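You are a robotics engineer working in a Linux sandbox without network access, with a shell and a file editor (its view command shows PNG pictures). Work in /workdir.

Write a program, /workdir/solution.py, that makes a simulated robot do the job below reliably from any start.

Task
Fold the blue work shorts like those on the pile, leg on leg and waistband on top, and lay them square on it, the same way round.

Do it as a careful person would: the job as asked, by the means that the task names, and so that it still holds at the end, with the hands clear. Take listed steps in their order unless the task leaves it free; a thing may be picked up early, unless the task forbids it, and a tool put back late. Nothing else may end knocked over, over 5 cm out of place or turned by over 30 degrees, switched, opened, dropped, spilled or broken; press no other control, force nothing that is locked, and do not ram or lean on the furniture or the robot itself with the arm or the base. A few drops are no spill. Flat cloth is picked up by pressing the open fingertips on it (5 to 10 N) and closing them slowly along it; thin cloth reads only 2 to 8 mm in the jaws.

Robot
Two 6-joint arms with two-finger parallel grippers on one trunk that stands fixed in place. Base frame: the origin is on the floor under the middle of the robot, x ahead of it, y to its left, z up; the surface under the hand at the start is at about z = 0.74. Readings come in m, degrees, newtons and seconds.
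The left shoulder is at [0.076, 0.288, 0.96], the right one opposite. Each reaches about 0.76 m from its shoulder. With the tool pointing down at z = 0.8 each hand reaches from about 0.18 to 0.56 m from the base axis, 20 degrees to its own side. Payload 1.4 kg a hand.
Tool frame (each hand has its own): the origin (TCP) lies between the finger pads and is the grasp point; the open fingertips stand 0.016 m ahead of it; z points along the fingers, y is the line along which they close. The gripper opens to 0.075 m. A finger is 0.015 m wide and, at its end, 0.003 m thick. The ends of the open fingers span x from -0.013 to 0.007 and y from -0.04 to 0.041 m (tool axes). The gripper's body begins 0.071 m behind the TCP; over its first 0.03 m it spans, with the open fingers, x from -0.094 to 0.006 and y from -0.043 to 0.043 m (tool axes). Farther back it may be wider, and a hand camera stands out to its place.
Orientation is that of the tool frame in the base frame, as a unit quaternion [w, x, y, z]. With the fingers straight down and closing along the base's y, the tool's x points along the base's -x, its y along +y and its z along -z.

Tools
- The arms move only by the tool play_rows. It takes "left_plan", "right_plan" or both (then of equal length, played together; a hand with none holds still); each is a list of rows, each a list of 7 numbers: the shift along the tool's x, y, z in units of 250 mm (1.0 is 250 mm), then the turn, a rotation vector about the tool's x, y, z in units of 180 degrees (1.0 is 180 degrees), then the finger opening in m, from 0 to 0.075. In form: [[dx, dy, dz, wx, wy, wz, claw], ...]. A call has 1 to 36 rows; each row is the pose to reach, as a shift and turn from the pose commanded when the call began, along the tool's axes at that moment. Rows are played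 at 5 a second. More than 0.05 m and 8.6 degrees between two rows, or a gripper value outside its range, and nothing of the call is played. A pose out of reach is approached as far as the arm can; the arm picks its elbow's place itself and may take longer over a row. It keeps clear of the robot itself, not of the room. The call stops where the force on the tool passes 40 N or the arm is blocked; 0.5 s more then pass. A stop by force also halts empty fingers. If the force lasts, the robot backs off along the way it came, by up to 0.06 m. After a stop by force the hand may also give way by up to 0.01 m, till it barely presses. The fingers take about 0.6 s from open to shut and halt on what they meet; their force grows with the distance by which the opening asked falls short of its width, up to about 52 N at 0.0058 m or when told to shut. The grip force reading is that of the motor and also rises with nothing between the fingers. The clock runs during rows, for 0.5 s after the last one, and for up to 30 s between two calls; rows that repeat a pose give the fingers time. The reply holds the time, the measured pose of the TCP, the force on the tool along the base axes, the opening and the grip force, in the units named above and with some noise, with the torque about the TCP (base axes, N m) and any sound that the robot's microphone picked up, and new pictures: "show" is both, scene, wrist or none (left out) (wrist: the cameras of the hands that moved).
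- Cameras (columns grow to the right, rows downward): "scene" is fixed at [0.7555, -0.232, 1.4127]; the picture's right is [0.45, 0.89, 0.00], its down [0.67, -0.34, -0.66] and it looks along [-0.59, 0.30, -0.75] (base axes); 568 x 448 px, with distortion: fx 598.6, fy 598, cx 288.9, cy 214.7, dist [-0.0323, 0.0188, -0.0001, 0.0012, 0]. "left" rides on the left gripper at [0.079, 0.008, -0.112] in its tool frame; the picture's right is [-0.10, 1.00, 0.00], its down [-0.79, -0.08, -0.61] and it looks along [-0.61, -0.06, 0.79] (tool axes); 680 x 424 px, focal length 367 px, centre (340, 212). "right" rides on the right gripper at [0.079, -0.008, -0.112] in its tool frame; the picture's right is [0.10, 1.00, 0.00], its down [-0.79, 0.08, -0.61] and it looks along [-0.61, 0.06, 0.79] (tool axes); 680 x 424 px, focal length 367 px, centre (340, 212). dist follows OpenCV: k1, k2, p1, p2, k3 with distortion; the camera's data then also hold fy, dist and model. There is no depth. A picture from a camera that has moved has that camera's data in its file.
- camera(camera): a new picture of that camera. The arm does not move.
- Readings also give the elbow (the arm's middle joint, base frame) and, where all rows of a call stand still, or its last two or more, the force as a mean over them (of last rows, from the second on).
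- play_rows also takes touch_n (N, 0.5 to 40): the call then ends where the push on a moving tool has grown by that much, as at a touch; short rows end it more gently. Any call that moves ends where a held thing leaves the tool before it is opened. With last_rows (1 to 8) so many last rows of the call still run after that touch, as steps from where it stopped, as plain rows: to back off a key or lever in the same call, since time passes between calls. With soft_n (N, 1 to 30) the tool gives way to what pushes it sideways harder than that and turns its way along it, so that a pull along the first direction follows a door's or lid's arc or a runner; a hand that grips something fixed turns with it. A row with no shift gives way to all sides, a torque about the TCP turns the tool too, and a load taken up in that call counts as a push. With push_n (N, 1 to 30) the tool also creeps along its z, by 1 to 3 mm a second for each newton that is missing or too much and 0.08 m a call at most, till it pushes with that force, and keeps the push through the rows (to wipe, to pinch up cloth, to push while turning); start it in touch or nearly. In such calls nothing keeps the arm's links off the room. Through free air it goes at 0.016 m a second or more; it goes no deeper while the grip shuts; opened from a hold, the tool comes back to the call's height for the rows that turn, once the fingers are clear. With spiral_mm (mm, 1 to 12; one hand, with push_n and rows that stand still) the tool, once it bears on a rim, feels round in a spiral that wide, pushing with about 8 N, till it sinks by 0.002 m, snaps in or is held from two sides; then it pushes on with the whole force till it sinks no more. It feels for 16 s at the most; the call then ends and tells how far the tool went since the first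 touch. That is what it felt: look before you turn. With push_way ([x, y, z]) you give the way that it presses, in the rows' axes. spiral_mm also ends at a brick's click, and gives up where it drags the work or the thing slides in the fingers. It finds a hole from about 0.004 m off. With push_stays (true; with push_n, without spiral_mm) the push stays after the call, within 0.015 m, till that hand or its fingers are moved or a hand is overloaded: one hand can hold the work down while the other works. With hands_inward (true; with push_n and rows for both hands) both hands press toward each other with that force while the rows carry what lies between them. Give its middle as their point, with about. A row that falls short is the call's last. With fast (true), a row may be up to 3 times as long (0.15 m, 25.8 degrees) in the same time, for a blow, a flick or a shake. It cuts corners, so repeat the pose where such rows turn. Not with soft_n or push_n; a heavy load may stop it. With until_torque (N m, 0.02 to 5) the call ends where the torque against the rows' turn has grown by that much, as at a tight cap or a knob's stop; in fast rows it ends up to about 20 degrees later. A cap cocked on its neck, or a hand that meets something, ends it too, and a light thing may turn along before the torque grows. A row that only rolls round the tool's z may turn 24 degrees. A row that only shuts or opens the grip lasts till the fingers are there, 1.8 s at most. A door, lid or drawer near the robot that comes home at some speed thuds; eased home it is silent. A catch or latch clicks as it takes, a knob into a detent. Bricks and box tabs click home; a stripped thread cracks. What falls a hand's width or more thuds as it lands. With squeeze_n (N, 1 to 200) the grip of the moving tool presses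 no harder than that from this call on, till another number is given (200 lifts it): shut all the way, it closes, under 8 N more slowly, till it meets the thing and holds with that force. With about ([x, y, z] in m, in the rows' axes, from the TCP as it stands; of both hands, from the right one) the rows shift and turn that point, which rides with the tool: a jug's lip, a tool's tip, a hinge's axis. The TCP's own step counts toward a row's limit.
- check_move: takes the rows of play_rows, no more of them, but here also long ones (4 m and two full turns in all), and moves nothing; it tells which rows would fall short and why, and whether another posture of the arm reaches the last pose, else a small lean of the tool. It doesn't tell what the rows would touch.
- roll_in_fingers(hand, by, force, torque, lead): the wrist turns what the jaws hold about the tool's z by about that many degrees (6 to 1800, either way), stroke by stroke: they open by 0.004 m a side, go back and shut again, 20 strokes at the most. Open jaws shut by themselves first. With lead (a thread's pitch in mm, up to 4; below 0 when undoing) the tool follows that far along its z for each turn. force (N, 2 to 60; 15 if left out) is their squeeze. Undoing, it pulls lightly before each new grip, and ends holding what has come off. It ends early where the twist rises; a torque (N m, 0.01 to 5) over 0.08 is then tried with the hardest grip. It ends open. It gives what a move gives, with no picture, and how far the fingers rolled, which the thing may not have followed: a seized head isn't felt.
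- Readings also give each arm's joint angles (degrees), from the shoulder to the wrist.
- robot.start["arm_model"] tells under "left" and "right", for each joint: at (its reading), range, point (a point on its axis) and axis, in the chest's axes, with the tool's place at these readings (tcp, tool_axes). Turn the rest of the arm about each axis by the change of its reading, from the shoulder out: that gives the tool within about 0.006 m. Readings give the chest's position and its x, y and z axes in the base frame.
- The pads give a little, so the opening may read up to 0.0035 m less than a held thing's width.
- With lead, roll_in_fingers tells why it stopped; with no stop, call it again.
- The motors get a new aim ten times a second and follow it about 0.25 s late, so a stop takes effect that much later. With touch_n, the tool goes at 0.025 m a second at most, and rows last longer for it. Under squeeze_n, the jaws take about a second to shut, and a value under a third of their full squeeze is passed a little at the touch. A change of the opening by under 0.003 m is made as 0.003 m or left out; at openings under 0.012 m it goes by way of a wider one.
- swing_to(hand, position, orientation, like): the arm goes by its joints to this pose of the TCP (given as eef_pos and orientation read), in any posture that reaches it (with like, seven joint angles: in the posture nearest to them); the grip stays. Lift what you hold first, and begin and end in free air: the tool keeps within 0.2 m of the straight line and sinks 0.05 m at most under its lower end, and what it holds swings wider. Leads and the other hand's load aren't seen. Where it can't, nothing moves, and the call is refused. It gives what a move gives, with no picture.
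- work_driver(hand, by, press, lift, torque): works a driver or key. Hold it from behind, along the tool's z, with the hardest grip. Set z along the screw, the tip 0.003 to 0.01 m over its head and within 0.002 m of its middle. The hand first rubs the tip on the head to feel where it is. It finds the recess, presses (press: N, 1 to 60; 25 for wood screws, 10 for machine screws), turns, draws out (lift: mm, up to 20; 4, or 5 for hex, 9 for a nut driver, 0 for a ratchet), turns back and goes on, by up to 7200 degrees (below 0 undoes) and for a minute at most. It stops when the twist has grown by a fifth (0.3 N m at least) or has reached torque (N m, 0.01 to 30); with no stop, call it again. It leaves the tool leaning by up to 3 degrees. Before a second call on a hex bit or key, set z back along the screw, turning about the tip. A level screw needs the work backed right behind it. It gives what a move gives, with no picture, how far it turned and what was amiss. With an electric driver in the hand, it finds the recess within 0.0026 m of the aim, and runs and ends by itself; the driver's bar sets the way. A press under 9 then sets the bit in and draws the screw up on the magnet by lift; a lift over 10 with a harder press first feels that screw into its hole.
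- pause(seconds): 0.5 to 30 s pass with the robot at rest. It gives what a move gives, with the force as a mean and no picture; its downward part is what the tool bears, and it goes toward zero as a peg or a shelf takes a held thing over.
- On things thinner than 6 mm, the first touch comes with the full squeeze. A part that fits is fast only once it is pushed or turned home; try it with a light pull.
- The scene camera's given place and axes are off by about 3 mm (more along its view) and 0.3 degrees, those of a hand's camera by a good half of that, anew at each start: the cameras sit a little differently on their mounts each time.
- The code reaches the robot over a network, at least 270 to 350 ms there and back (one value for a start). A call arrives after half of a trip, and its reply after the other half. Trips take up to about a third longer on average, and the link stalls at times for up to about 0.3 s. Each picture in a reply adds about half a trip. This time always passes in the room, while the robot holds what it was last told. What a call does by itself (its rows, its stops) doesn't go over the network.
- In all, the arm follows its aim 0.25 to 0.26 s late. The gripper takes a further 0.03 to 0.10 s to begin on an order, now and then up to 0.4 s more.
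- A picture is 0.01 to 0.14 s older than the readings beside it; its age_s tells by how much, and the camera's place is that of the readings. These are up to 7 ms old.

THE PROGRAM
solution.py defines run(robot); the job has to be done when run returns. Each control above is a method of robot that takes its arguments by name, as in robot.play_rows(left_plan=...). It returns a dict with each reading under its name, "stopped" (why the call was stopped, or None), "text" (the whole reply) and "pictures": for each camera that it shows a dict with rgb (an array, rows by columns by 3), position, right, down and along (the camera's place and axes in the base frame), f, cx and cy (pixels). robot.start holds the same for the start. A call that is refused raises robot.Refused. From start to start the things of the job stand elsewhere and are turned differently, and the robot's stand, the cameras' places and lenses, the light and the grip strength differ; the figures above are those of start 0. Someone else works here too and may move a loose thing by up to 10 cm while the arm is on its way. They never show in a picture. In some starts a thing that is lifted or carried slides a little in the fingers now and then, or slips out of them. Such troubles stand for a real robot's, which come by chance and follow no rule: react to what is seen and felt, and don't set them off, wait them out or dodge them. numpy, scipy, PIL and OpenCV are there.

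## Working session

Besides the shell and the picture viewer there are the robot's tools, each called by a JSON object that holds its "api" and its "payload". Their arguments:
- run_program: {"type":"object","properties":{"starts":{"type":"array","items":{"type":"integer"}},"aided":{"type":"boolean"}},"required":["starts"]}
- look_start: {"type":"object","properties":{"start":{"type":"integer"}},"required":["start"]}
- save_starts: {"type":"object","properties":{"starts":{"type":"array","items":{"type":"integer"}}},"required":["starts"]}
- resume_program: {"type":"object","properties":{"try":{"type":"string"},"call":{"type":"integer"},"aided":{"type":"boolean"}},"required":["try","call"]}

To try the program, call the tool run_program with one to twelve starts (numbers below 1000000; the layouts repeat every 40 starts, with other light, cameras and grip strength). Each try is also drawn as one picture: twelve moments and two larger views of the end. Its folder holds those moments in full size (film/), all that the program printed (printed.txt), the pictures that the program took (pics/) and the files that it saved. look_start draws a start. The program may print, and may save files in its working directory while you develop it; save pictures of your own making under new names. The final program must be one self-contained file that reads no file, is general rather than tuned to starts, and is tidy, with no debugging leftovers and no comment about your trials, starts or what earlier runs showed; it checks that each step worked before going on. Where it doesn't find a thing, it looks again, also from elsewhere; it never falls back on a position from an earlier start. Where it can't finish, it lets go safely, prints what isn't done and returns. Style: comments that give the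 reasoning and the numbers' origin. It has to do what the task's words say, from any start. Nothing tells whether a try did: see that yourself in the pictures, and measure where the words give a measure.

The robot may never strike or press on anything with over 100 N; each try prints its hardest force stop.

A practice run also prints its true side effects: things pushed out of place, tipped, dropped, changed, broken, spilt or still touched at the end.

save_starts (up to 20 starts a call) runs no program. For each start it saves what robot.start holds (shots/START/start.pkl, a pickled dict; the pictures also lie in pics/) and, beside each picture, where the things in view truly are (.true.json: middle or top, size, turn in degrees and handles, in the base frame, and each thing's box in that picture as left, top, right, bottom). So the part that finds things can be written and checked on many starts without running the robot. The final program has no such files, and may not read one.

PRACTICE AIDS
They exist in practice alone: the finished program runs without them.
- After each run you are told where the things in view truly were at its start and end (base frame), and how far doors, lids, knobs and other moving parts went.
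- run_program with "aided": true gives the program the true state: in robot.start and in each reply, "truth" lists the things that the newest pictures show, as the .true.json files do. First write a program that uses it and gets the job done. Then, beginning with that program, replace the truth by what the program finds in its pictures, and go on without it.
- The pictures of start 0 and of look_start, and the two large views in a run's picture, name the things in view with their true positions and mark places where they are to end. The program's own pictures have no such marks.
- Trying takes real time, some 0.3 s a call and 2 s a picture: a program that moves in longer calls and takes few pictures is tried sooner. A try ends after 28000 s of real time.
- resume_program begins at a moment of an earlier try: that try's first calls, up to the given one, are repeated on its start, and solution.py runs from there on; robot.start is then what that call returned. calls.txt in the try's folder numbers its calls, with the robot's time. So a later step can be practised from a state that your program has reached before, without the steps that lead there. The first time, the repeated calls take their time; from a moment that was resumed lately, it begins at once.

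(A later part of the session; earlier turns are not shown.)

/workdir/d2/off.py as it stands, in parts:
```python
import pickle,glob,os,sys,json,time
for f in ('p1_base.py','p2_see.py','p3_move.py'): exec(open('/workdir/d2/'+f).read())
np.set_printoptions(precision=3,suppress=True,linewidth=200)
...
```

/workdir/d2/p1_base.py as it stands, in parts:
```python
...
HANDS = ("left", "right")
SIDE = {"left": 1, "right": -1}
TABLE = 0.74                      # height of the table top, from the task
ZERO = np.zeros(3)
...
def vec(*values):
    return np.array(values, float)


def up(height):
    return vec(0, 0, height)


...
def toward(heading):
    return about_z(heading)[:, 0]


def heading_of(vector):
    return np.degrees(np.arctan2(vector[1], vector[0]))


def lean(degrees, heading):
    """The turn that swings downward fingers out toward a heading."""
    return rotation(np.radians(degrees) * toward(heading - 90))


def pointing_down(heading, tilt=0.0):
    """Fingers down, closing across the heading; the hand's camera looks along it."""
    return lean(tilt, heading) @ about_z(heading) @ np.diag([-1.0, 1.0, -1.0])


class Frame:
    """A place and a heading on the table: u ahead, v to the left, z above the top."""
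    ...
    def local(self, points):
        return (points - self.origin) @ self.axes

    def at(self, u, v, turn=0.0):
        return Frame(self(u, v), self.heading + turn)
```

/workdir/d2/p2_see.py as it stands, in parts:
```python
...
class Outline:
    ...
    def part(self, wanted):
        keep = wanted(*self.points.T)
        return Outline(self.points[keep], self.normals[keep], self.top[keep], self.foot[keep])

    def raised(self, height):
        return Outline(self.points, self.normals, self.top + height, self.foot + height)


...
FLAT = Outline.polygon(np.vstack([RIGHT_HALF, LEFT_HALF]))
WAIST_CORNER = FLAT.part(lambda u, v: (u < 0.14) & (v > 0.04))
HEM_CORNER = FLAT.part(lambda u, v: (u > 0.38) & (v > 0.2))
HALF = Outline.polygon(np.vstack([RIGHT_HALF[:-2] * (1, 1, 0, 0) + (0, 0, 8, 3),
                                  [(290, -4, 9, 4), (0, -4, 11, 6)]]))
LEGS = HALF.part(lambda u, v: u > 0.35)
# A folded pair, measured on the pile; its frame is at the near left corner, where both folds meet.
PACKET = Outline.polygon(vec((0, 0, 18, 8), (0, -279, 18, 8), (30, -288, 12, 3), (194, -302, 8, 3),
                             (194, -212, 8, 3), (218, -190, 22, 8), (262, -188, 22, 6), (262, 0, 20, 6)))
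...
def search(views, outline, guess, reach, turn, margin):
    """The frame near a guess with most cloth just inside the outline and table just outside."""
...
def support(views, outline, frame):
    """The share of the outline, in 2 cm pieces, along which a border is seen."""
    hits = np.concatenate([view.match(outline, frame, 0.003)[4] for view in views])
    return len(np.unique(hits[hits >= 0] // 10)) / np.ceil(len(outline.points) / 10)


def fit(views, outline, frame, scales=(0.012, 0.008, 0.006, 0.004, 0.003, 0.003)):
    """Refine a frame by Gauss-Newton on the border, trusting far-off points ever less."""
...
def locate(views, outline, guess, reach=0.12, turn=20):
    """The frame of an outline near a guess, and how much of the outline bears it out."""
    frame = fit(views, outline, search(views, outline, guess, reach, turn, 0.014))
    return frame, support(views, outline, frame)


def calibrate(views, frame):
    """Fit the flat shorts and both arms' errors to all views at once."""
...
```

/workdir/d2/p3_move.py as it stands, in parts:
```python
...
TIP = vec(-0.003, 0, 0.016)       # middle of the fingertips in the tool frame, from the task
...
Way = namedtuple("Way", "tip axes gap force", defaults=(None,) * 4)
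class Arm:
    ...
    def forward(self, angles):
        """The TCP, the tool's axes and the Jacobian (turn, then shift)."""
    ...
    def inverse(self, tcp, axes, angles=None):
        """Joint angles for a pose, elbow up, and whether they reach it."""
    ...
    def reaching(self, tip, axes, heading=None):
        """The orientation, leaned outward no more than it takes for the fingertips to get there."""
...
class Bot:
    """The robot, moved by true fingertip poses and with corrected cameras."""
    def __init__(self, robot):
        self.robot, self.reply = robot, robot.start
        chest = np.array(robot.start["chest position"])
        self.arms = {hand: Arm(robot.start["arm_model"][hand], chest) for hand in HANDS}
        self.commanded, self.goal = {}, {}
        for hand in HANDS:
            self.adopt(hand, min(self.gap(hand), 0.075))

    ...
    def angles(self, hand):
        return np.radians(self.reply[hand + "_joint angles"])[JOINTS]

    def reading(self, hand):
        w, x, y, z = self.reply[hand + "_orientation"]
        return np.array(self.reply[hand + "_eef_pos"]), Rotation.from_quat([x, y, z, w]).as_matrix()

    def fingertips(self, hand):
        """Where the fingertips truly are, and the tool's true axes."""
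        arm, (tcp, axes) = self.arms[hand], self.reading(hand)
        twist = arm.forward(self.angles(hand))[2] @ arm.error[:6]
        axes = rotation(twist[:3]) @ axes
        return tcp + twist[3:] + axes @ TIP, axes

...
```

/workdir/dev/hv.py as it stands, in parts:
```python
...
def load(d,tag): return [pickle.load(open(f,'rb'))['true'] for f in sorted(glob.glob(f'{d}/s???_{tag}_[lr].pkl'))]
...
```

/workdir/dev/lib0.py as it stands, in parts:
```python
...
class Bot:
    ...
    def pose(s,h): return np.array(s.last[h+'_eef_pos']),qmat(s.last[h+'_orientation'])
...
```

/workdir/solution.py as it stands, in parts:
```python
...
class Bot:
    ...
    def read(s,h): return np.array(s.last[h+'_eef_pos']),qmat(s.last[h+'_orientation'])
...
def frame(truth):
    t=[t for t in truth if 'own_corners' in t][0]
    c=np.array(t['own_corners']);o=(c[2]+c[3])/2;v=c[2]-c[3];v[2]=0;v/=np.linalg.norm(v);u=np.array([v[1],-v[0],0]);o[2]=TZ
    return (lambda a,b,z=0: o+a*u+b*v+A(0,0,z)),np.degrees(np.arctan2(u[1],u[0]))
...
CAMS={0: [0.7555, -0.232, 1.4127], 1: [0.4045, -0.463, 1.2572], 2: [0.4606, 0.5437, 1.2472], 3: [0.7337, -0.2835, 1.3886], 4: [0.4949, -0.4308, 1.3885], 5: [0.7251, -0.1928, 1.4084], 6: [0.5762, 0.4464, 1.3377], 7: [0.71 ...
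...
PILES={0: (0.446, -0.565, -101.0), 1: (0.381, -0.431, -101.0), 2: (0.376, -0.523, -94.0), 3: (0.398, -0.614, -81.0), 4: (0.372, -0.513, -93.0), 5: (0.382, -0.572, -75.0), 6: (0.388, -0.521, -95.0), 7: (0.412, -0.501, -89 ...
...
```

View /workdir/pics/m.jpg

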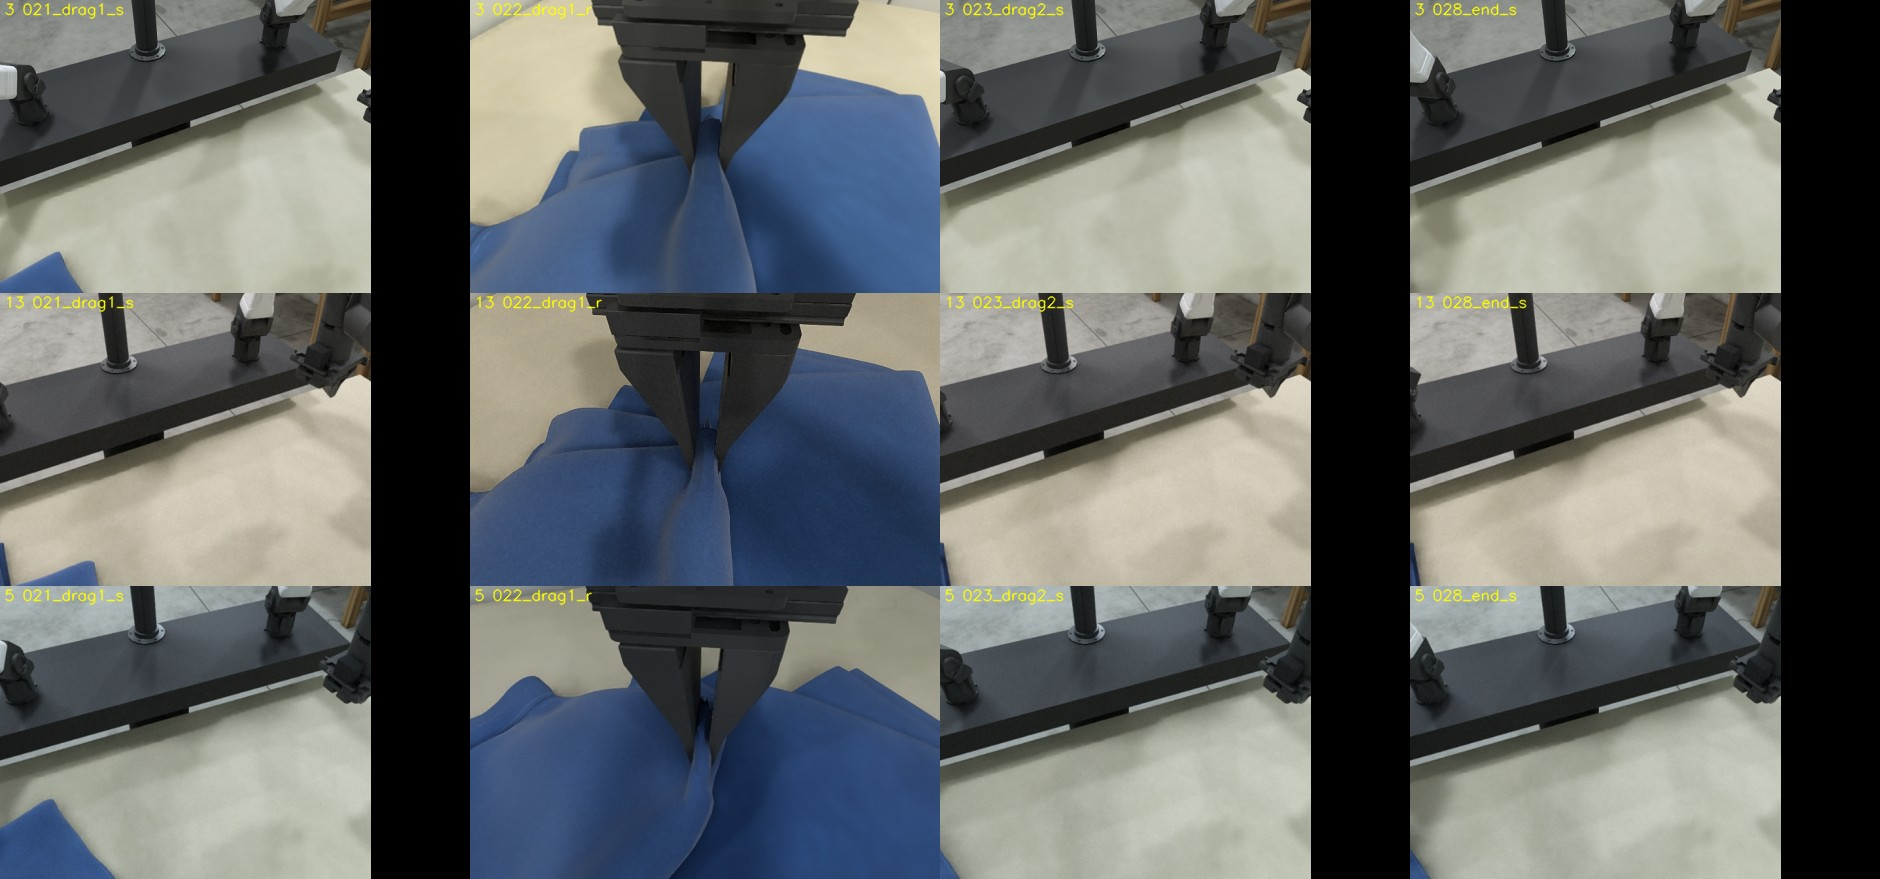

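```bash
cd /workdir/d2 && python3 - <<'E'
s=open('p2_see.py').read()
s=s.replace("WAIST_CORNER = FLAT.part(lambda u, v: (u < 0.14) & (v > 0.04))","WAIST = FLAT.part(lambda u, v: u < 0.14)")
s=s.replace("LEGS = HALF.part(lambda u, v: u > 0.35)","LEGS = HALF.part(lambda u, v: u > 0.35)\nBAND = HALF.part(lambda u, v: u < 0.14)")
open('p2_see.py','w').write(s)
s=open('p3_move.py').read()
s=s.replace('''        self.commanded, self.goal = {}, {}
        for hand in HANDS:
''','''        self.commanded, self.goal, self.lens = {}, {}, {}
        for hand in HANDS:
            tcp, axes = self.reading(hand)
            self.lens[hand] = (robot.start["pictures"][hand]["position"] - tcp) @ axes - TIP
''')
open('p3_move.py','w').write(s)
E
cat > p4_steps.py <<'E'


# ---------------------------------------------------------------- skills

PARKED = {hand: Way(vec(0.3, 0.36 * side, 0.95), pointing_down(-65 * side, 3), 0.0) for hand, side in SIDE.items()}


def resting(place, axes, gap, height):
    """The fingertips' middle when their lowest edge is at a height above the table."""
    return vec(place[0], place[1], TABLE + height + 0.01 * abs(axes[2, 0]) + gap / 2 * abs(axes[2, 1]))


def reach(bot, hand, tip, axes, gap=None, force=None, heading=None):
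    return Way(tip, bot.arms[hand].reaching(tip, axes, heading), gap, force)


def viewpoint(bot, hand, place, heading, tilt=0.0, height=0.34):
    """The pose that puts a hand's camera over a place; shut fingers hide least."""
    axes = pointing_down(heading, tilt)
    return reach(bot, hand, vec(place[0], place[1], TABLE + height) - axes @ bot.lens[hand], axes, 0.0)


def look_from_both_sides(bot, place, apart=0.27):
    return bot.move(look=True, **{hand: [viewpoint(bot, hand, place + vec(-0.065, side * apart, 0), -78 * side)]
                                  for hand, side in SIDE.items()})


def look_down(bot, place):
    """Two views from nearly straight above, by the right hand, so that the fingers hide different parts."""
    bearing, views = bot.arms["right"].bearing(place), []
    now = heading_of(-bot.goal["right"].axes[:, 0])
    for heading in sorted((bearing - 70, bearing + 70), key=lambda h: abs(h - now)):
        spot = place - 0.04 * toward(bearing) - 0.05 * toward(heading)
        views += bot.move(look=True, right=[viewpoint(bot, "right", spot, heading, -22, 0.37)])
    return views


def pinch(bot, hand, place, axes, gap, shift, force, depth, lift=0.03):
    """Press the open fingertips on the cloth, shut them along it, lift, and return the gap."""
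    press = up(-force)
    bot.move(**{hand: [Way(resting(place, axes, gap, depth + 0.06), axes, gap, ZERO)]})
    bot.move(0.02, **{hand: [Way(resting(place, axes, gap, depth + 0.022)), Way(resting(place, axes, gap, depth)),
                             Way(force=press), Way()]})
    for _ in range(3):
        done = 1 - bot.gap(hand) / gap
        ways = [Way(resting(place + k * shift, axes, gap * (1 - k), depth), axes, gap * (1 - k), press)
                for k in np.arange(1, 9) / 8 if k > done + 0.05 or k == 1]
        try:
            bot.move(**{hand: ways + [Way()]})
            break
        except Failed:
            continue
    bot.move(0.02, **{hand: [Way(gap=0.0, force=ZERO), Way(bot.goal[hand].tip + up(lift))]})
    return bot.gap(hand)


def gliding(bot, hand, start, end, heading, turn, gap, force, height):
    """Waypoints that come down on the cloth, slide it along under a press, and rise again."""
    along = (end - start) / (np.linalg.norm(end - start) + 0.005)
    ways = []
    for k in np.linspace(0, 1, 4):
        place, facing = start + k * (end - start), heading + k * turn
        axes = bot.arms[hand].reaching(resting(place, np.eye(3), 0, height + 0.01) + 0.01 * toward(facing),
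                                       pointing_down(facing), facing)
        ways.append(Way(resting(place, axes, gap, height), axes, gap, up(-force) + 0.3 * force * along))
    first, last = ways[0], ways[-1]
    above = [first._replace(tip=first.tip + up(0.06), force=ZERO)]
    return above, ([Way(first.tip), Way(force=up(-force))] + ways
                   + [Way(force=up(-force)), Way(force=ZERO), Way(last.tip + up(0.06))])


def glide(bot, hand, start, end, turn=0.0, gap=0.07, force=10, height=0.008):
    heading = bot.arms[hand].bearing((start + end) / 2) - turn / 2
    above, ways = gliding(bot, hand, start, end, heading, turn, gap, force, height)
    bot.move(**{hand: above})
    bot.move(0.025, **{hand: ways})


def stroke(bot, start, end):
    glide(bot, "right", start, end, gap=0.0, force=K["stroke"], height=0.008)


# ---------------------------------------------------------------- steps

def survey(bot):
    views = [bot.view(camera) for camera in HANDS + ("scene",)]
    middle = search(views, FLAT, Frame((0.22, 0), 0), 0.24, 30, 0.03)(0.25, 0)[1] / 2
    for x, y, z, heading, tilt in ((0.22, 0.22, 0.985, 0, -8), (0.42, 0.28, 0.955, -75, 0), (0.5, 0.22, 0.865, -10, 8)):
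        views += bot.move(look=True, **{hand: [Way(vec(x, middle + side * y, z), pointing_down(side * heading, tilt), 0.075)]
                                        for hand, side in SIDE.items()})
    flat, errors = calibrate(views, search(views, FLAT, Frame((0.22, 0), 0), 0.24, 30, 0.03))
    for hand in HANDS:
        bot.arms[hand].error = errors[hand]
        bot.goal[hand] = Way(*bot.fingertips(hand), 0.075, ZERO)
    note("flat", flat, support(views, FLAT, flat))
    return flat


def bring_to_left_hand(bot, flat):
    goal = Frame((0.19, 0.185), flat.heading - 3)
    above, ways = {}, {}
    for hand, spot, force, lag in (("left", (0.22, 0.2), 9, 0.012), ("right", (0.23, -0.13), 8, 0.0)):
        start, end = flat(*spot), goal(*spot) + lag * goal.v
        first, last = bot.arms[hand].bearing(start), bot.arms[hand].bearing(end)
        above[hand], ways[hand] = gliding(bot, hand, start, end, first, last - first, 0.05, force, 0.004)
    bot.move(**above)
    bot.move(0.025, **ways)
    views = bot.move(look=True, left=[Way(goal(0.03, 0.15, 0.245), pointing_down(0, -8), 0.0)],
                     right=[Way(goal(0.06, -0.25, 0.245), pointing_down(25, -8), 0.0)])
    flat, seen = locate(views, FLAT, goal)
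    note("slid", flat, seen)
    waist = fit(views, WAIST, flat)
    note("waist", waist, support(views, WAIST, waist))
    return waist


def fold_waist(bot, waist):
    gap, axes = 0.04, pointing_down(waist.heading, -20)
    bot.move(right=[Way(vec(0.33, -0.25, 0.95), pointing_down(35))])
    note("gap", pinch(bot, "left", waist(0.022, 0.177), axes, gap, -gap / 2 * waist.v, 8, 0.003))
    radius = 0.152
    arc = [waist(0.022 - K["wback"] * k, radius * np.cos(k * np.pi) - K["wover"] * k, 0.014 + 0.7 * radius * np.sin(k * np.pi))
           for k in np.arange(1, 7) / 6]
    bot.move(0.03, left=[reach(bot, "left", tip, axes, heading=-90) for tip in arc])
    tip, out = arc[-1], -waist.v
    axes = bot.arms["left"].reaching(tip + 0.05 * out + up(0.05), axes, -90)
    bot.move(0.025, left=[Way(tip + 0.012 * out, gap=0.03), Way(), Way(tip + 0.05 * out + up(0.004), axes),
                          Way(tip + 0.05 * out + up(0.07))])
    note("W", waist)


def fold_leg(bot, waist):
    gap, inset = K["hgap"], K["hdu"]
    guess = waist.at(0.2, 0.245, 53).at(-0.48, -0.314)
    views = bot.move(look=True, left=[Way(vec(0.3, 0.3, 0.9), pointing_down(20)),
                                      Way(guess(0.44, 0.28, 0.11), pointing_down(guess.heading), 0.075)],
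                     right=[Way(), viewpoint(bot, "right", waist(0.25, -0.36), 30, -5, 0.32)])
    corner, seen = locate(views[:1], HEM_CORNER, guess, 0.1, 25)
    note("corner", corner, seen)
    leg, seen = locate(views[1:], LEGS, waist, 0.1, 15)
    note("leg", leg, seen)
    bot.move(right=[PARKED["right"]])
    note("gap", pinch(bot, "left", corner(0.48 - inset, 0.311 - gap / 2), pointing_down(corner.heading), gap, ZERO, 12, 0.002))
    start, end = resting(bot.goal["left"].tip, np.eye(3), 0, 0.014), leg(0.48 - inset, -0.311 + gap - K["hover"], 0.014)
    middle, top = (start + end) / 2, waist(0.27, -0.03, 0.16)
    bot.move(0.035, left=[
        reach(bot, "left", middle + (start - middle) * np.cos(k * np.pi) + (top - middle) * np.sin(k * np.pi),
              pointing_down(corner.heading + (leg.heading - corner.heading) * min(1, 1.3 * k)))
        for k in np.arange(1, 9) / 8])
    clear = end - 0.03 * leg.v + vec(-0.012, 0, 0.004)
    bot.move(0.025, left=[Way(end - 0.008 * leg.v, gap=0.03), Way(), reach(bot, "left", clear, pointing_down(leg.heading)),
                          Way(clear + vec(-0.03, 0.02, 0.07))])
    half, seen = locate(look_from_both_sides(bot, leg(0.26, -0.14)), HALF, leg)
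    note("half", half, seen)
    return half


def smooth_and_advance(bot, half):
    if K["stroke"] >= 0:
        stroke(bot, half(0.43, -0.24), half(0.455, -0.34))
        stroke(bot, half(0.33, -0.235), half(0.335, -0.325))
        note("stroked", half)
    bot.move(right=[PARKED["right"]])
    ahead = max(0.01, 0.26 - half(0, -0.1)[0])
    glide(bot, "left", half(0.3, -0.14), half(0.3 + ahead, -0.14), gap=0.05, force=8)
    half = half.at(ahead, 0)
    if K["stroke"] >= 0:
        bot.move(left=[PARKED["left"]])
        stroke(bot, half(0.07, -0.125), half(0.0, -0.22))
    views = look_from_both_sides(bot, half(0.2, -0.13))
    half, seen = locate(views, HALF, half)
    note("half2", half, seen)
    band = fit(views, BAND, half)
    note("band", band, support(views, BAND, band))
    return half, band


def fold_band(bot, half, band):
    gap, inset, across, high = K["bgap"], K["bin"], K["bv"], 0.2
    axes = pointing_down(half.heading - 90)
    place = band(inset + gap / 2, across)
    bot.move(right=[viewpoint(bot, "right", half(0.2, -0.44), 65, -5, 0.33)])
    note("gap", pinch(bot, "left", place, axes, gap, gap / 2 * half.u, 16, 0.006, 0.04))
    held, across = inset + gap, half.local(place)[1]
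    back = (K["back"] - half(0, across)[0]) / half.u[0]
    aside = across + K["side"] * (0.14 - back)

    def through(frame, points):
        return [reach(bot, "left", frame(u, v, z), lean(tilt, frame.heading) @ axes, heading=frame.heading)
                for u, v, z, tilt in points]
    bot.move(0.03, left=through(half, [(held + 0.02, across, 0.7 * high, 0),
                                       (min(held, back + 0.05), (across + aside) / 2, high, 0), (back, aside, high, 0)]))
    views = bot.move(look=True, right=[Way()])
    legs, seen = locate(views, LEGS, half.at(back + 0.32 - 0.48, 0.02), 0.08, 20)
    note("legs", legs, seen)
    land, v = 0.48 + K["overhang"] - held, K["bv"] + K["left"]
    bot.move(0.03, left=through(legs, [(land - 0.2, v, 0.97 * high, 0), (land - 0.1, v, 0.8 * high, -5),
                                       (land - 0.03, v, 0.45 * high, -10), (land, v, 0.03, -15)]))
    a, b, c = through(legs, [(land + 0.01, v, 0.028, -10), (land + held + 0.01, v, K["sweep"], 0), (land + held + 0.01, v, 0.09, 0)])
    bot.move(0.02, left=[a._replace(gap=0.035), Way(), b, c])
    guess = legs.at(0.48 - 0.194, -0.005)
    packet, seen = locate(look_from_both_sides(bot, guess(0.13, -0.15)), PACKET, guess)
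    note("packet", packet, seen)
    return packet
E
cat > dev.py <<'E'


# ================= development hooks
import pickle, time, sys
np.set_printoptions(precision=3, suppress=True, linewidth=200)
D = dict(n=0, bot=None, f=None, t0=time.time(), tag='start')
def log(*a):
    if D['f'] is None: D['f'] = open('log.txt', 'w')
    print(*a, file=D['f'], flush=True)
def truth_line(frame=None):
    T = [t for t in D['bot'].reply.get('truth', []) if 'own_corners' in t]
    if not T: return ''
    t = T[0]; c = np.array(t['own_corners'] + [t['neck']]); c = frame.local(c) if frame else c
    return ' '.join(n + '(' + ' '.join(f'{v*1000:.0f}' for v in p) + ')' for n, p in zip(['HR', 'HL', 'WL', 'WR', 'N'], c)) + f" top {(t['top_z']-TABLE)*1000:.0f}"
def note(tag, *a):
    if isinstance(a[0], Frame):
        f = a[0]; log('N', tag, f'({f.origin[0]*1000:.0f} {f.origin[1]*1000:.0f} {f.heading:.1f})', *[np.round(x, 2) for x in a[1:]], truth_line(f))
    else: log('N', tag, *[np.round(x * 1000, 1) for x in a])
_move, _view, _init = Bot.move, Bot.view, Bot.__init__
def caller():
    f = sys._getframe(2); names = []
    while f and f.f_code.co_name != 'run': names.append(f.f_code.co_name); f = f.f_back
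    return [n for n in names if n[0] != '<' and n not in ('move', 'finish', 'work')][::-1] or ['run']
def init(s, robot): D['bot'] = s; _init(s, robot)
def move(s, *a, **k):
    who = '/'.join(caller())
    try: return _move(s, *a, **k)
    except Failed as e: log('STOP', who, e, [l[-110:] for l in s.reply['text'].split('\n') if 'out of reach' in l]); raise
    finally:
        L = s.reply; o = f"[{L['clock']:.1f}|{time.time()-D['t0']:.0f}] {who}"
        for h in HANDS:
            if h in k:
                p, R = s.fingertips(h); g = s.goal[h]
                o += f" |{h[0]} {(p*1000).round().astype(int)} e{((p-g[0])*1000).round().astype(int)} F{np.round(L[h+'_wrist_force']).astype(int)} g{s.gap(h)*1000:.1f} q{np.degrees(s.angles(h)).round().astype(int)}"
        log(' '.join(o.split())); t = truth_line()
        if t: log('     T', t)
def view(s, camera, picture=None):
    p = dict(s.reply['pictures'][camera] if picture is None else picture); v = _view(s, camera, picture)
    p['read'] = {k: x for k, x in s.reply.items() if k not in ('pictures', 'text', 'arm_model')}; p['cam'] = camera
    p['x'] = {h: s.arms[h].error.copy() for h in HANDS}
    p['true'] = dict(position=v.position, right=v.axes[0], down=v.axes[1], along=v.axes[2], **{k: p[k] for k in ('f', 'cx', 'cy', 'fy', 'dist') if k in p})
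    pickle.dump(p, open(f"s{D['n']:03d}_{caller()[0].replace('_','')}_{camera[0]}.pkl", 'wb')); D['n'] += 1
    return v
Bot.move, Bot.view, Bot.__init__ = move, view, init
def which(robot):
    p = robot.start['pictures']['scene']['position']
    return min(CAMS, key=lambda k: np.linalg.norm(p - CAMS[k]))
E
head -1 ../dev/consts.txt >> dev.py; cat ../dev/piles.txt >> dev.py
cat > x1.py <<'E'

K = dict(stroke=2, wback=0.018, wover=0.006, hgap=0.045, hdu=0.03, hover=0.004, bgap=0.07, bin=0.01, bv=-0.11, back=0.25, side=0.14,
         overhang=0.062, left=0.0, sweep=0.016, how='corner', pgap=0.06, pin=0.005, pforce=12, lift=0.065, turn=60)
def see_pile(bot, P):
    V = look_down(bot, P(0.13, -0.15)); f, s = locate(V, PACKET.raised(0.012), P); note('pile', P, P.local(f.origin)[:2] * 1000, f.heading - P.heading, s)
def see_on_pile(bot, P, tag):
    V = look_down(bot, P(0.13, -0.15)); f, s = locate(V, PACKET.raised(0.032), P); note(tag, P, P.local(f.origin)[:2] * 1000, f.heading - P.heading, s)
    log('N piles', [(t['centre'], t['yaw']) for t in bot.reply.get('truth', []) if 'folded' in t['name']])
    return f
def slide_packet(bot, packet, goal, spot=(0.09, -0.15)):
    glide(bot, 'right', packet(*spot), goal(*spot), turn=goal.heading - packet.heading)
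def see_packet(bot, guess):
    f, s = locate(look_down(bot, guess(0.13, -0.15)), PACKET, guess, 0.06, 15); note('slid2', f, s); return f
def take(bot, packet, v):
    gap = K['pgap']; place = packet(K['pin'] + gap / 2, v)
    axes = bot.arms['right'].reaching(place + up(0.04), pointing_down(packet.heading - 90), packet.heading - 60)
    note('gap', pinch(bot, 'right', place, axes, gap, gap / 2 * packet.u, K['pforce'], 0.012)); note('taken', packet)
    return K['pin'] + gap
def drop(bot, end, held, v):
    ax = pointing_down(end.heading - 80); R = lambda p, g=None: reach(bot, 'right', p, ax, g)
    bot.move(0.02, right=[R(end(held - 0.01, v, 0.052), 0.035), Way(), R(end(held - 0.05, v, 0.06)), R(end(held - 0.05, v, 0.13))])
def transfer(bot, packet, P):
    how = K['how']
    if how == 'corner':
        d = toward(P.heading + 54); goal = Frame(P.origin + 0.4 * d, P.heading); slide_packet(bot, packet, goal); packet = see_packet(bot, goal)
        v = -0.252; held = take(bot, packet, v); end = Frame(P.origin - 0.025 * d, P.heading); e = end(held, v); s = bot.goal['right'].tip; ax = pointing_down(P.heading - 80)
        bot.move(0.03, right=[reach(bot, 'right', p, ax) for p in (s - 0.02 * d + up(0.025), e + 0.27 * d + up(K['lift']), e + 0.12 * d + up(K['lift']), e + up(0.052))]); note('dragged', P)
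        drop(bot, end, held, v); f = see_on_pile(bot, P, 'on')
        glide(bot, 'right', P(0.11, -0.15), P(0.11 + 0.02, -0.15 + 0.02), turn=-6, height=0.04, force=K.get('gforce', 10))
    elif how == 'mid':
        a = P.heading + K['turn']; end = Frame(P(0.125, -0.145), a).at(-0.125, 0.145); goal = end.at(0.38, 0)
        c = (0.125, -0.145); slide_packet(bot, packet, Frame(goal(*c), packet.heading).at(-c[0], -c[1]), c)
        glide(bot, 'right', goal(*c), goal(*c), turn=a - packet.heading); packet = see_packet(bot, goal)
        v = -0.14; held = take(bot, packet, v); ax = pointing_down(a - 80); end2 = end.at(-0.02, 0)
        bot.move(0.03, right=[reach(bot, 'right', p, ax) for p in (packet(held - 0.02, v, K['lift']), end(held + 0.12, v, K['lift']), end2(held, v, 0.052))]); note('dragged', end)
        drop(bot, end2, held, v); see_on_pile(bot, end, 'on')
        glide(bot, 'right', P(*c), P(*c), turn=-K['turn'], height=0.04, force=K.get('gforce', 10))
    else:
        goal = Frame((0.33, P.origin[1] + 0.36), P.heading); slide_packet(bot, packet, goal); packet = see_packet(bot, goal)
        v = -0.14; held = take(bot, packet, v); ax = pointing_down(P.heading - 80); R = lambda p: reach(bot, 'right', p, ax)
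        bot.move(0.035, right=[R(packet(0.12, v, 0.14)), R(packet(0.16, v - 0.03, 0.24)), R(P(0.22, v + 0.15, 0.27)), R(P(0.24, v, 0.26)), Way(), Way(), Way()]); note('hung', P)
        bot.move(0.025, right=[R(P(0.21, v, 0.2)), R(P(0.13, v, 0.14)), R(P(held - 0.02, v, 0.052))]); note('dragged', P)
        drop(bot, P.at(-0.02, 0), held, v); see_on_pile(bot, P, 'on')
        glide(bot, 'right', P(0.11, -0.15), P(0.11 + 0.02, -0.15 + 0.02), turn=-6, height=0.04, force=K.get('gforce', 10))
    note('pushed', P)
def final(bot, P): see_on_pile(bot, P, 'end')
def run(robot):
    k = which(robot); bot = Bot(robot); x, y, a = PILES[k]; P = Frame((x, y), a + 90).at(-0.127, 0.167)
    K.update({0: dict(how='corner', left=0.025), 2: dict(how='mid', stroke=4), 3: dict(how='corner', stroke=0, left=0.025, pgap=0.075, pforce=16), 4: dict(how='hang', hgap=0.04),
              5: dict(how='mid', lift=0.09, stroke=4, hgap=0.04, gforce=6), 6: dict(how='corner', stroke=2, left=0.025, pgap=0.045, pin=-0.004, lift=0.12, gforce=6), 7: dict(how='mid', pgap=0.045, stroke=1, turn=45, sweep=0.012),
              9: dict(how='hang', pgap=0.045, stroke=3, sweep=0.012), 11: dict(how='mid', turn=90, pgap=0.075, pforce=16, stroke=-1), 13: dict(how='corner', pin=-0.015, pgap=0.06, left=0.025, stroke=3, gforce=14)}[k])
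    try:
        flat = survey(bot); waist = bring_to_left_hand(bot, flat); fold_waist(bot, waist); half = fold_leg(bot, waist)
        half, band = smooth_and_advance(bot, half); packet = fold_band(bot, half, band)
        bot.move(left=[PARKED['left']]); see_pile(bot, P); transfer(bot, packet, P); final(bot, P)
    except Failed as e: log('N failed', e)
E
cat > mk.sh <<'E'
#!/bin/bash
cd /workdir/d2; cat p1_base.py p2_see.py p3_move.py p4_steps.py "$@" > ../solution.py; python3 -m py_compile ../solution.py && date
E
chmod +x mk.sh; ./mk.sh dev.py x1.py
cat > dry.py <<'E'
# kinematic dry run: perfect arm, locate() returns its guess
import sys,pickle,os,numpy as np
os.makedirs('/tmp/dry',exist_ok=True);os.chdir('/tmp/dry')
src=open('/workdir/solution.py').read()
for k in map(int,sys.argv[1].split(',')):
    G={};exec(src,G);st=pickle.load(open(f'/workdir/shots/{k}/start.pkl','rb'));Rot=G['Rotation']
    class R:
        start=st
        def __init__(s):
            s.arm={h:G['Arm'](st['arm_model'][h],np.array(st['chest position'])) for h in G['HANDS']};s.r=dict(st);s.q={h:s.arm[h].at.copy() for h in s.arm};s.pose={}
            for h in s.arm: w,x,y,z=st[h+'_orientation'];s.pose[h]=(np.array(st[h+'_eef_pos']),Rot.from_quat([x,y,z,w]).as_matrix())
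        def play_rows(s,show=None,**k):
            r=s.r=dict(s.r)
            for h in s.arm:
                if h+'_plan' not in k: continue
                rows=np.array(k[h+'_plan']);p0,R0=s.pose[h];pp,RR=p0,R0;assert 1<=len(rows)<=36 and rows[:,6].min()>=0 and rows[:,6].max()<=0.075
                for row in rows:
                    p=p0+R0@row[:3]*0.25;Q=R0@G['rotation'](row[3:6]*np.pi);d=np.linalg.norm(p-pp);a=np.degrees(np.linalg.norm(G['rotation_vector'](RR.T@Q)))
                    if d>0.05 or a>8.6: print(' ROW too long',round(d,3),round(a,1),r['clock'])
                    q,ok=s.arm[h].inverse(p,Q,s.q[h]);s.q[h]=q;pp,RR=p,Q;e=np.linalg.norm(s.arm[h].forward(q)[0]-p)
                    lim=np.degrees(np.minimum(q-s.arm[h].least,s.arm[h].most-q))
                    if not ok and (e>0.012 or lim[[0,1,3,4,5]].min()<0.1): print(' noreach',h,p.round(2),round(e,3),np.degrees(q).round(),round(r['clock'],1))
                s.pose[h]=(p,Q);x,y,z,w=Rot.from_matrix(Q).as_quat();r[h+'_eef_pos']=p;r[h+'_orientation']=[w,x,y,z];r[h+'_finger_gap']=max(row[6],G.get('DRYGAP',0.008));r[h+'_joint angles']=np.degrees(np.insert(q,2,0))
            r['clock']+=len(rows)/5+0.9;return r
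    rob=R();b=G['Bot'](rob);V=[G['View'](st['pictures'][c]) for c in ('left','right','scene')];flat=G['search'](V,G['FLAT'],G['Frame']((0.22,0),0),0.24,30,0.03);flat=G['Frame'](flat.origin,4)
    G['Bot'].view=lambda s,c,p=None:None;G['search']=lambda *a:flat;G['calibrate']=lambda v,f:(f,{h:np.zeros(12) for h in G['HANDS']});G['support']=lambda *a:1.0
    G['locate']=lambda v,o,g,*a,**k:(g,1.0);G['fit']=lambda v,o,g,*a:g
    print('start',k);G['run'](rob);print('  clock',round(rob.r['clock']),[l for l in open('log.txt') if 'failed' in l])
E
python3 dry.py 0,2,3,4,5,6,7,9,11,13 2>&1 | tail -70
```

```text
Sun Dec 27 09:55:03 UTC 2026
 noreach right [ 0.36 -0.47  0.98] 0.119 [-24.  50.  35.  85.  97. -17.] 123.9
 noreach right [ 0.36 -0.47  0.98] 0.12 [-25.  53.  35.  85.  95. -11.] 123.9
 noreach right [ 0.36 -0.47  0.98] 0.121 [-27.  54.  35.  85.  92.  -5.] 123.9
 noreach right [ 0.36 -0.46  0.98] 0.121 [-29.  54.  35.  85.  90.   0.] 123.9
 noreach right [ 0.37 -0.46  0.98] 0.12 [-30.  54.  35.  85.  87.   6.] 123.9
 noreach right [ 0.37 -0.46  0.98] 0.118 [-32.  54.  35.  85.  85.  12.] 123.9
 noreach right [ 0.37 -0.46  0.98] 0.116 [-33.  52.  35.  85.  83.  18.] 123.9
 noreach right [ 0.37 -0.46  0.98] 0.116 [-35.  49.  35.  85.  80.  24.] 123.9
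 noreach right [ 0.37 -0.46  0.98] 0.078 [-36.  44.  48.  85.  78.  30.] 123.9
 noreach right [ 0.37 -0.46  0.98] 0.054 [-37.  40.  57.  85.  76.  36.] 123.9
 noreach right [ 0.38 -0.46  0.98] 0.034 [-38.  36.  64.  85.  74.  43.] 123.9
 noreach right [ 0.38 -0.45  0.98] 0.016 [-40.  32.  70.  85.  72.  49.] 123.9
 noreach right [ 0.58 -0.17  0.86] 0.024 [ 17.  65.  35.  68.  93. -24.] 138.6
 noreach right [ 0.58 -0.17  0.88] 0.038 [ 18.  64.  35.  71.  97. -29.] 138.6
 noreach right [ 0.58 -0.18  0.9 ] 0.044 [ 19.  63.  35.  74. 101. -35.] 138.6
 noreach right [ 0.58 -0.18  0.92] 0.041 [ 20.  61.  35.  75. 104. -40.] 138.6
 noreach right [ 0.58 -0.18  0.94] 0.03 [ 22.  59.  35.  75. 108. -46.] 138.6
 noreach right [ 0.58 -0.19  0.98] 0.066 [ 23.  59.  35.  83. 113. -52.] 141.3
 noreach right [ 0.58 -0.19  0.98] 0.109 [ 22.  64.  35.  85. 111. -45.] 141.3
 noreach right [ 0.58 -0.18  0.98] 0.139 [ 21.  67.  35.  85. 108. -38.] 141.3
 noreach right [ 0.58 -0.18  0.98] 0.163 [ 20.  69.  35.  85. 105. -32.] 141.3
 noreach right [ 0.58 -0.18  0.98] 0.181 [ 19.  71.  35.  85. 103. -26.] 141.3
 noreach right [ 0.58 -0.18  0.98] 0.196 [ 18.  72.  35.  85. 100. -20.] 141.3
 noreach right [ 0.58 -0.18  0.98] 0.207 [ 17.  73.  35.  85.  97. -15.] 141.3
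 noreach right [ 0.58 -0.17  0.98] 0.214 [15. 73. 35. 85. 93. -9.] 141.3
 noreach right [ 0.58 -0.17  0.98] 0.217 [14. 74. 35. 85. 90. -3.] 141.3
 noreach right [ 0.58 -0.17  0.98] 0.218 [13. 74. 35. 85. 87.  2.] 141.3
 noreach right [ 0.58 -0.17  0.98] 0.215 [12. 73. 35. 85. 84.  8.] 141.3
 noreach right [ 0.58 -0.17  0.98] 0.208 [11. 73. 35. 85. 81. 14.] 141.3
 noreach right [ 0.58 -0.16  0.98] 0.198 [ 9. 72. 35. 85. 78. 20.] 141.3
 noreach right [ 0.58 -0.16  0.98] 0.185 [ 8. 71. 35. 85. 75. 26.] 141.3
 noreach right [ 0.58 -0.16  0.98] 0.167 [ 7. 69. 35. 85. 73. 32.] 141.3
 noreach right [ 0.58 -0.16  0.98] 0.145 [ 6. 67. 35. 85. 70. 38.] 141.3
 noreach right [ 0.58 -0.16  0.98] 0.118 [ 6. 64. 35. 85. 68. 45.] 141.3
 noreach right [ 0.58 -0.16  0.98] 0.068 [ 5. 60. 35. 79. 66. 52.] 141.3
 noreach right [ 0.38 -0.45  0.98] 0.016 [-40.  32.  70.  85.  72.  49.] 164.9
 noreach right [ 0.38 -0.46  0.98] 0.034 [-38.  36.  64.  85.  74.  43.] 164.9
 noreach right [ 0.37 -0.46  0.98] 0.054 [-37.  40.  57.  85.  76.  36.] 164.9
 noreach right [ 0.37 -0.46  0.98] 0.078 [-36.  44.  48.  85.  78.  30.] 164.9
 noreach right [ 0.37 -0.46  0.98] 0.116 [-35.  49.  35.  85.  80.  24.] 164.9
 noreach right [ 0.37 -0.46  0.98] 0.116 [-33.  52.  35.  85.  83.  18.] 164.9
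 noreach right [ 0.37 -0.46  0.98] 0.118 [-32.  54.  35.  85.  85.  12.] 164.9
 noreach right [ 0.37 -0.46  0.98] 0.12 [-30.  54.  35.  85.  87.   6.] 164.9
 noreach right [ 0.36 -0.46  0.98] 0.121 [-29.  54.  35.  85.  90.   0.] 164.9
 noreach right [ 0.36 -0.47  0.98] 0.121 [-27.  54.  35.  85.  92.  -5.] 164.9
 noreach right [ 0.36 -0.47  0.98] 0.12 [-25.  53.  35.  85.  95. -11.] 164.9
 noreach right [ 0.36 -0.47  0.98] 0.119 [-24.  50.  35.  85.  97. -17.] 164.9
 noreach right [ 0.36 -0.47  0.98] 0.095 [-22.  45.  44.  85.  99. -23.] 164.9
 noreach right [ 0.36 -0.47  0.98] 0.067 [-21.  41.  54.  85. 102. -29.] 164.9
 noreach right [ 0.35 -0.47  0.98] 0.046 [-19.  37.  62.  85. 104. -35.] 164.9
 noreach right [ 0.35 -0.47  0.98] 0.028 [-18.  33.  68.  85. 106. -41.] 164.9
 noreach right [ 0.35 -0.47  0.98] 0.011 [-17.  29.  74.  85. 108. -48.] 164.9
 noreach right [ 0.38 -0.45  0.98] 0.016 [-40.  32.  70.  85.  72.  49.] 179.5
 noreach right [ 0.38 -0.46  0.98] 0.034 [-38.  36.  64.  85.  74.  43.] 179.5
 noreach right [ 0.37 -0.46  0.98] 0.054 [-37.  40.  57.  85.  76.  36.] 179.5
 noreach right [ 0.37 -0.46  0.98] 0.078 [-36.  44.  48.  85.  78.  30.] 179.5
 noreach right [ 0.37 -0.46  0.98] 0.116 [-35.  49.  35.  85.  80.  24.] 179.5
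 noreach right [ 0.37 -0.46  0.98] 0.116 [-33.  52.  35.  85.  83.  18.] 179.5
 noreach right [ 0.37 -0.46  0.98] 0.118 [-32.  54.  35.  85.  85.  12.] 179.5
 noreach right [ 0.37 -0.46  0.98] 0.12 [-30.  54.  35.  85.  87.   6.] 179.5
 noreach right [ 0.36 -0.46  0.98] 0.121 [-29.  54.  35.  85.  90.   0.] 179.5
 noreach right [ 0.36 -0.47  0.98] 0.121 [-27.  54.  35.  85.  92.  -5.] 179.5
 noreach right [ 0.36 -0.47  0.98] 0.12 [-25.  53.  35.  85.  95. -11.] 179.5
 noreach right [ 0.36 -0.47  0.98] 0.119 [-24.  50.  35.  85.  97. -17.] 179.5
 noreach right [ 0.36 -0.47  0.98] 0.095 [-22.  45.  44.  85.  99. -23.] 179.5
 noreach right [ 0.36 -0.47  0.98] 0.067 [-21.  41.  54.  85. 102. -29.] 179.5
 noreach right [ 0.35 -0.47  0.98] 0.046 [-19.  37.  62.  85. 104. -35.] 179.5
 noreach right [ 0.35 -0.47  0.98] 0.028 [-18.  33.  68.  85. 106. -41.] 179.5
 noreach right [ 0.35 -0.47  0.98] 0.011 [-17.  29.  74.  85. 108. -48.] 179.5
  clock 184 []
```

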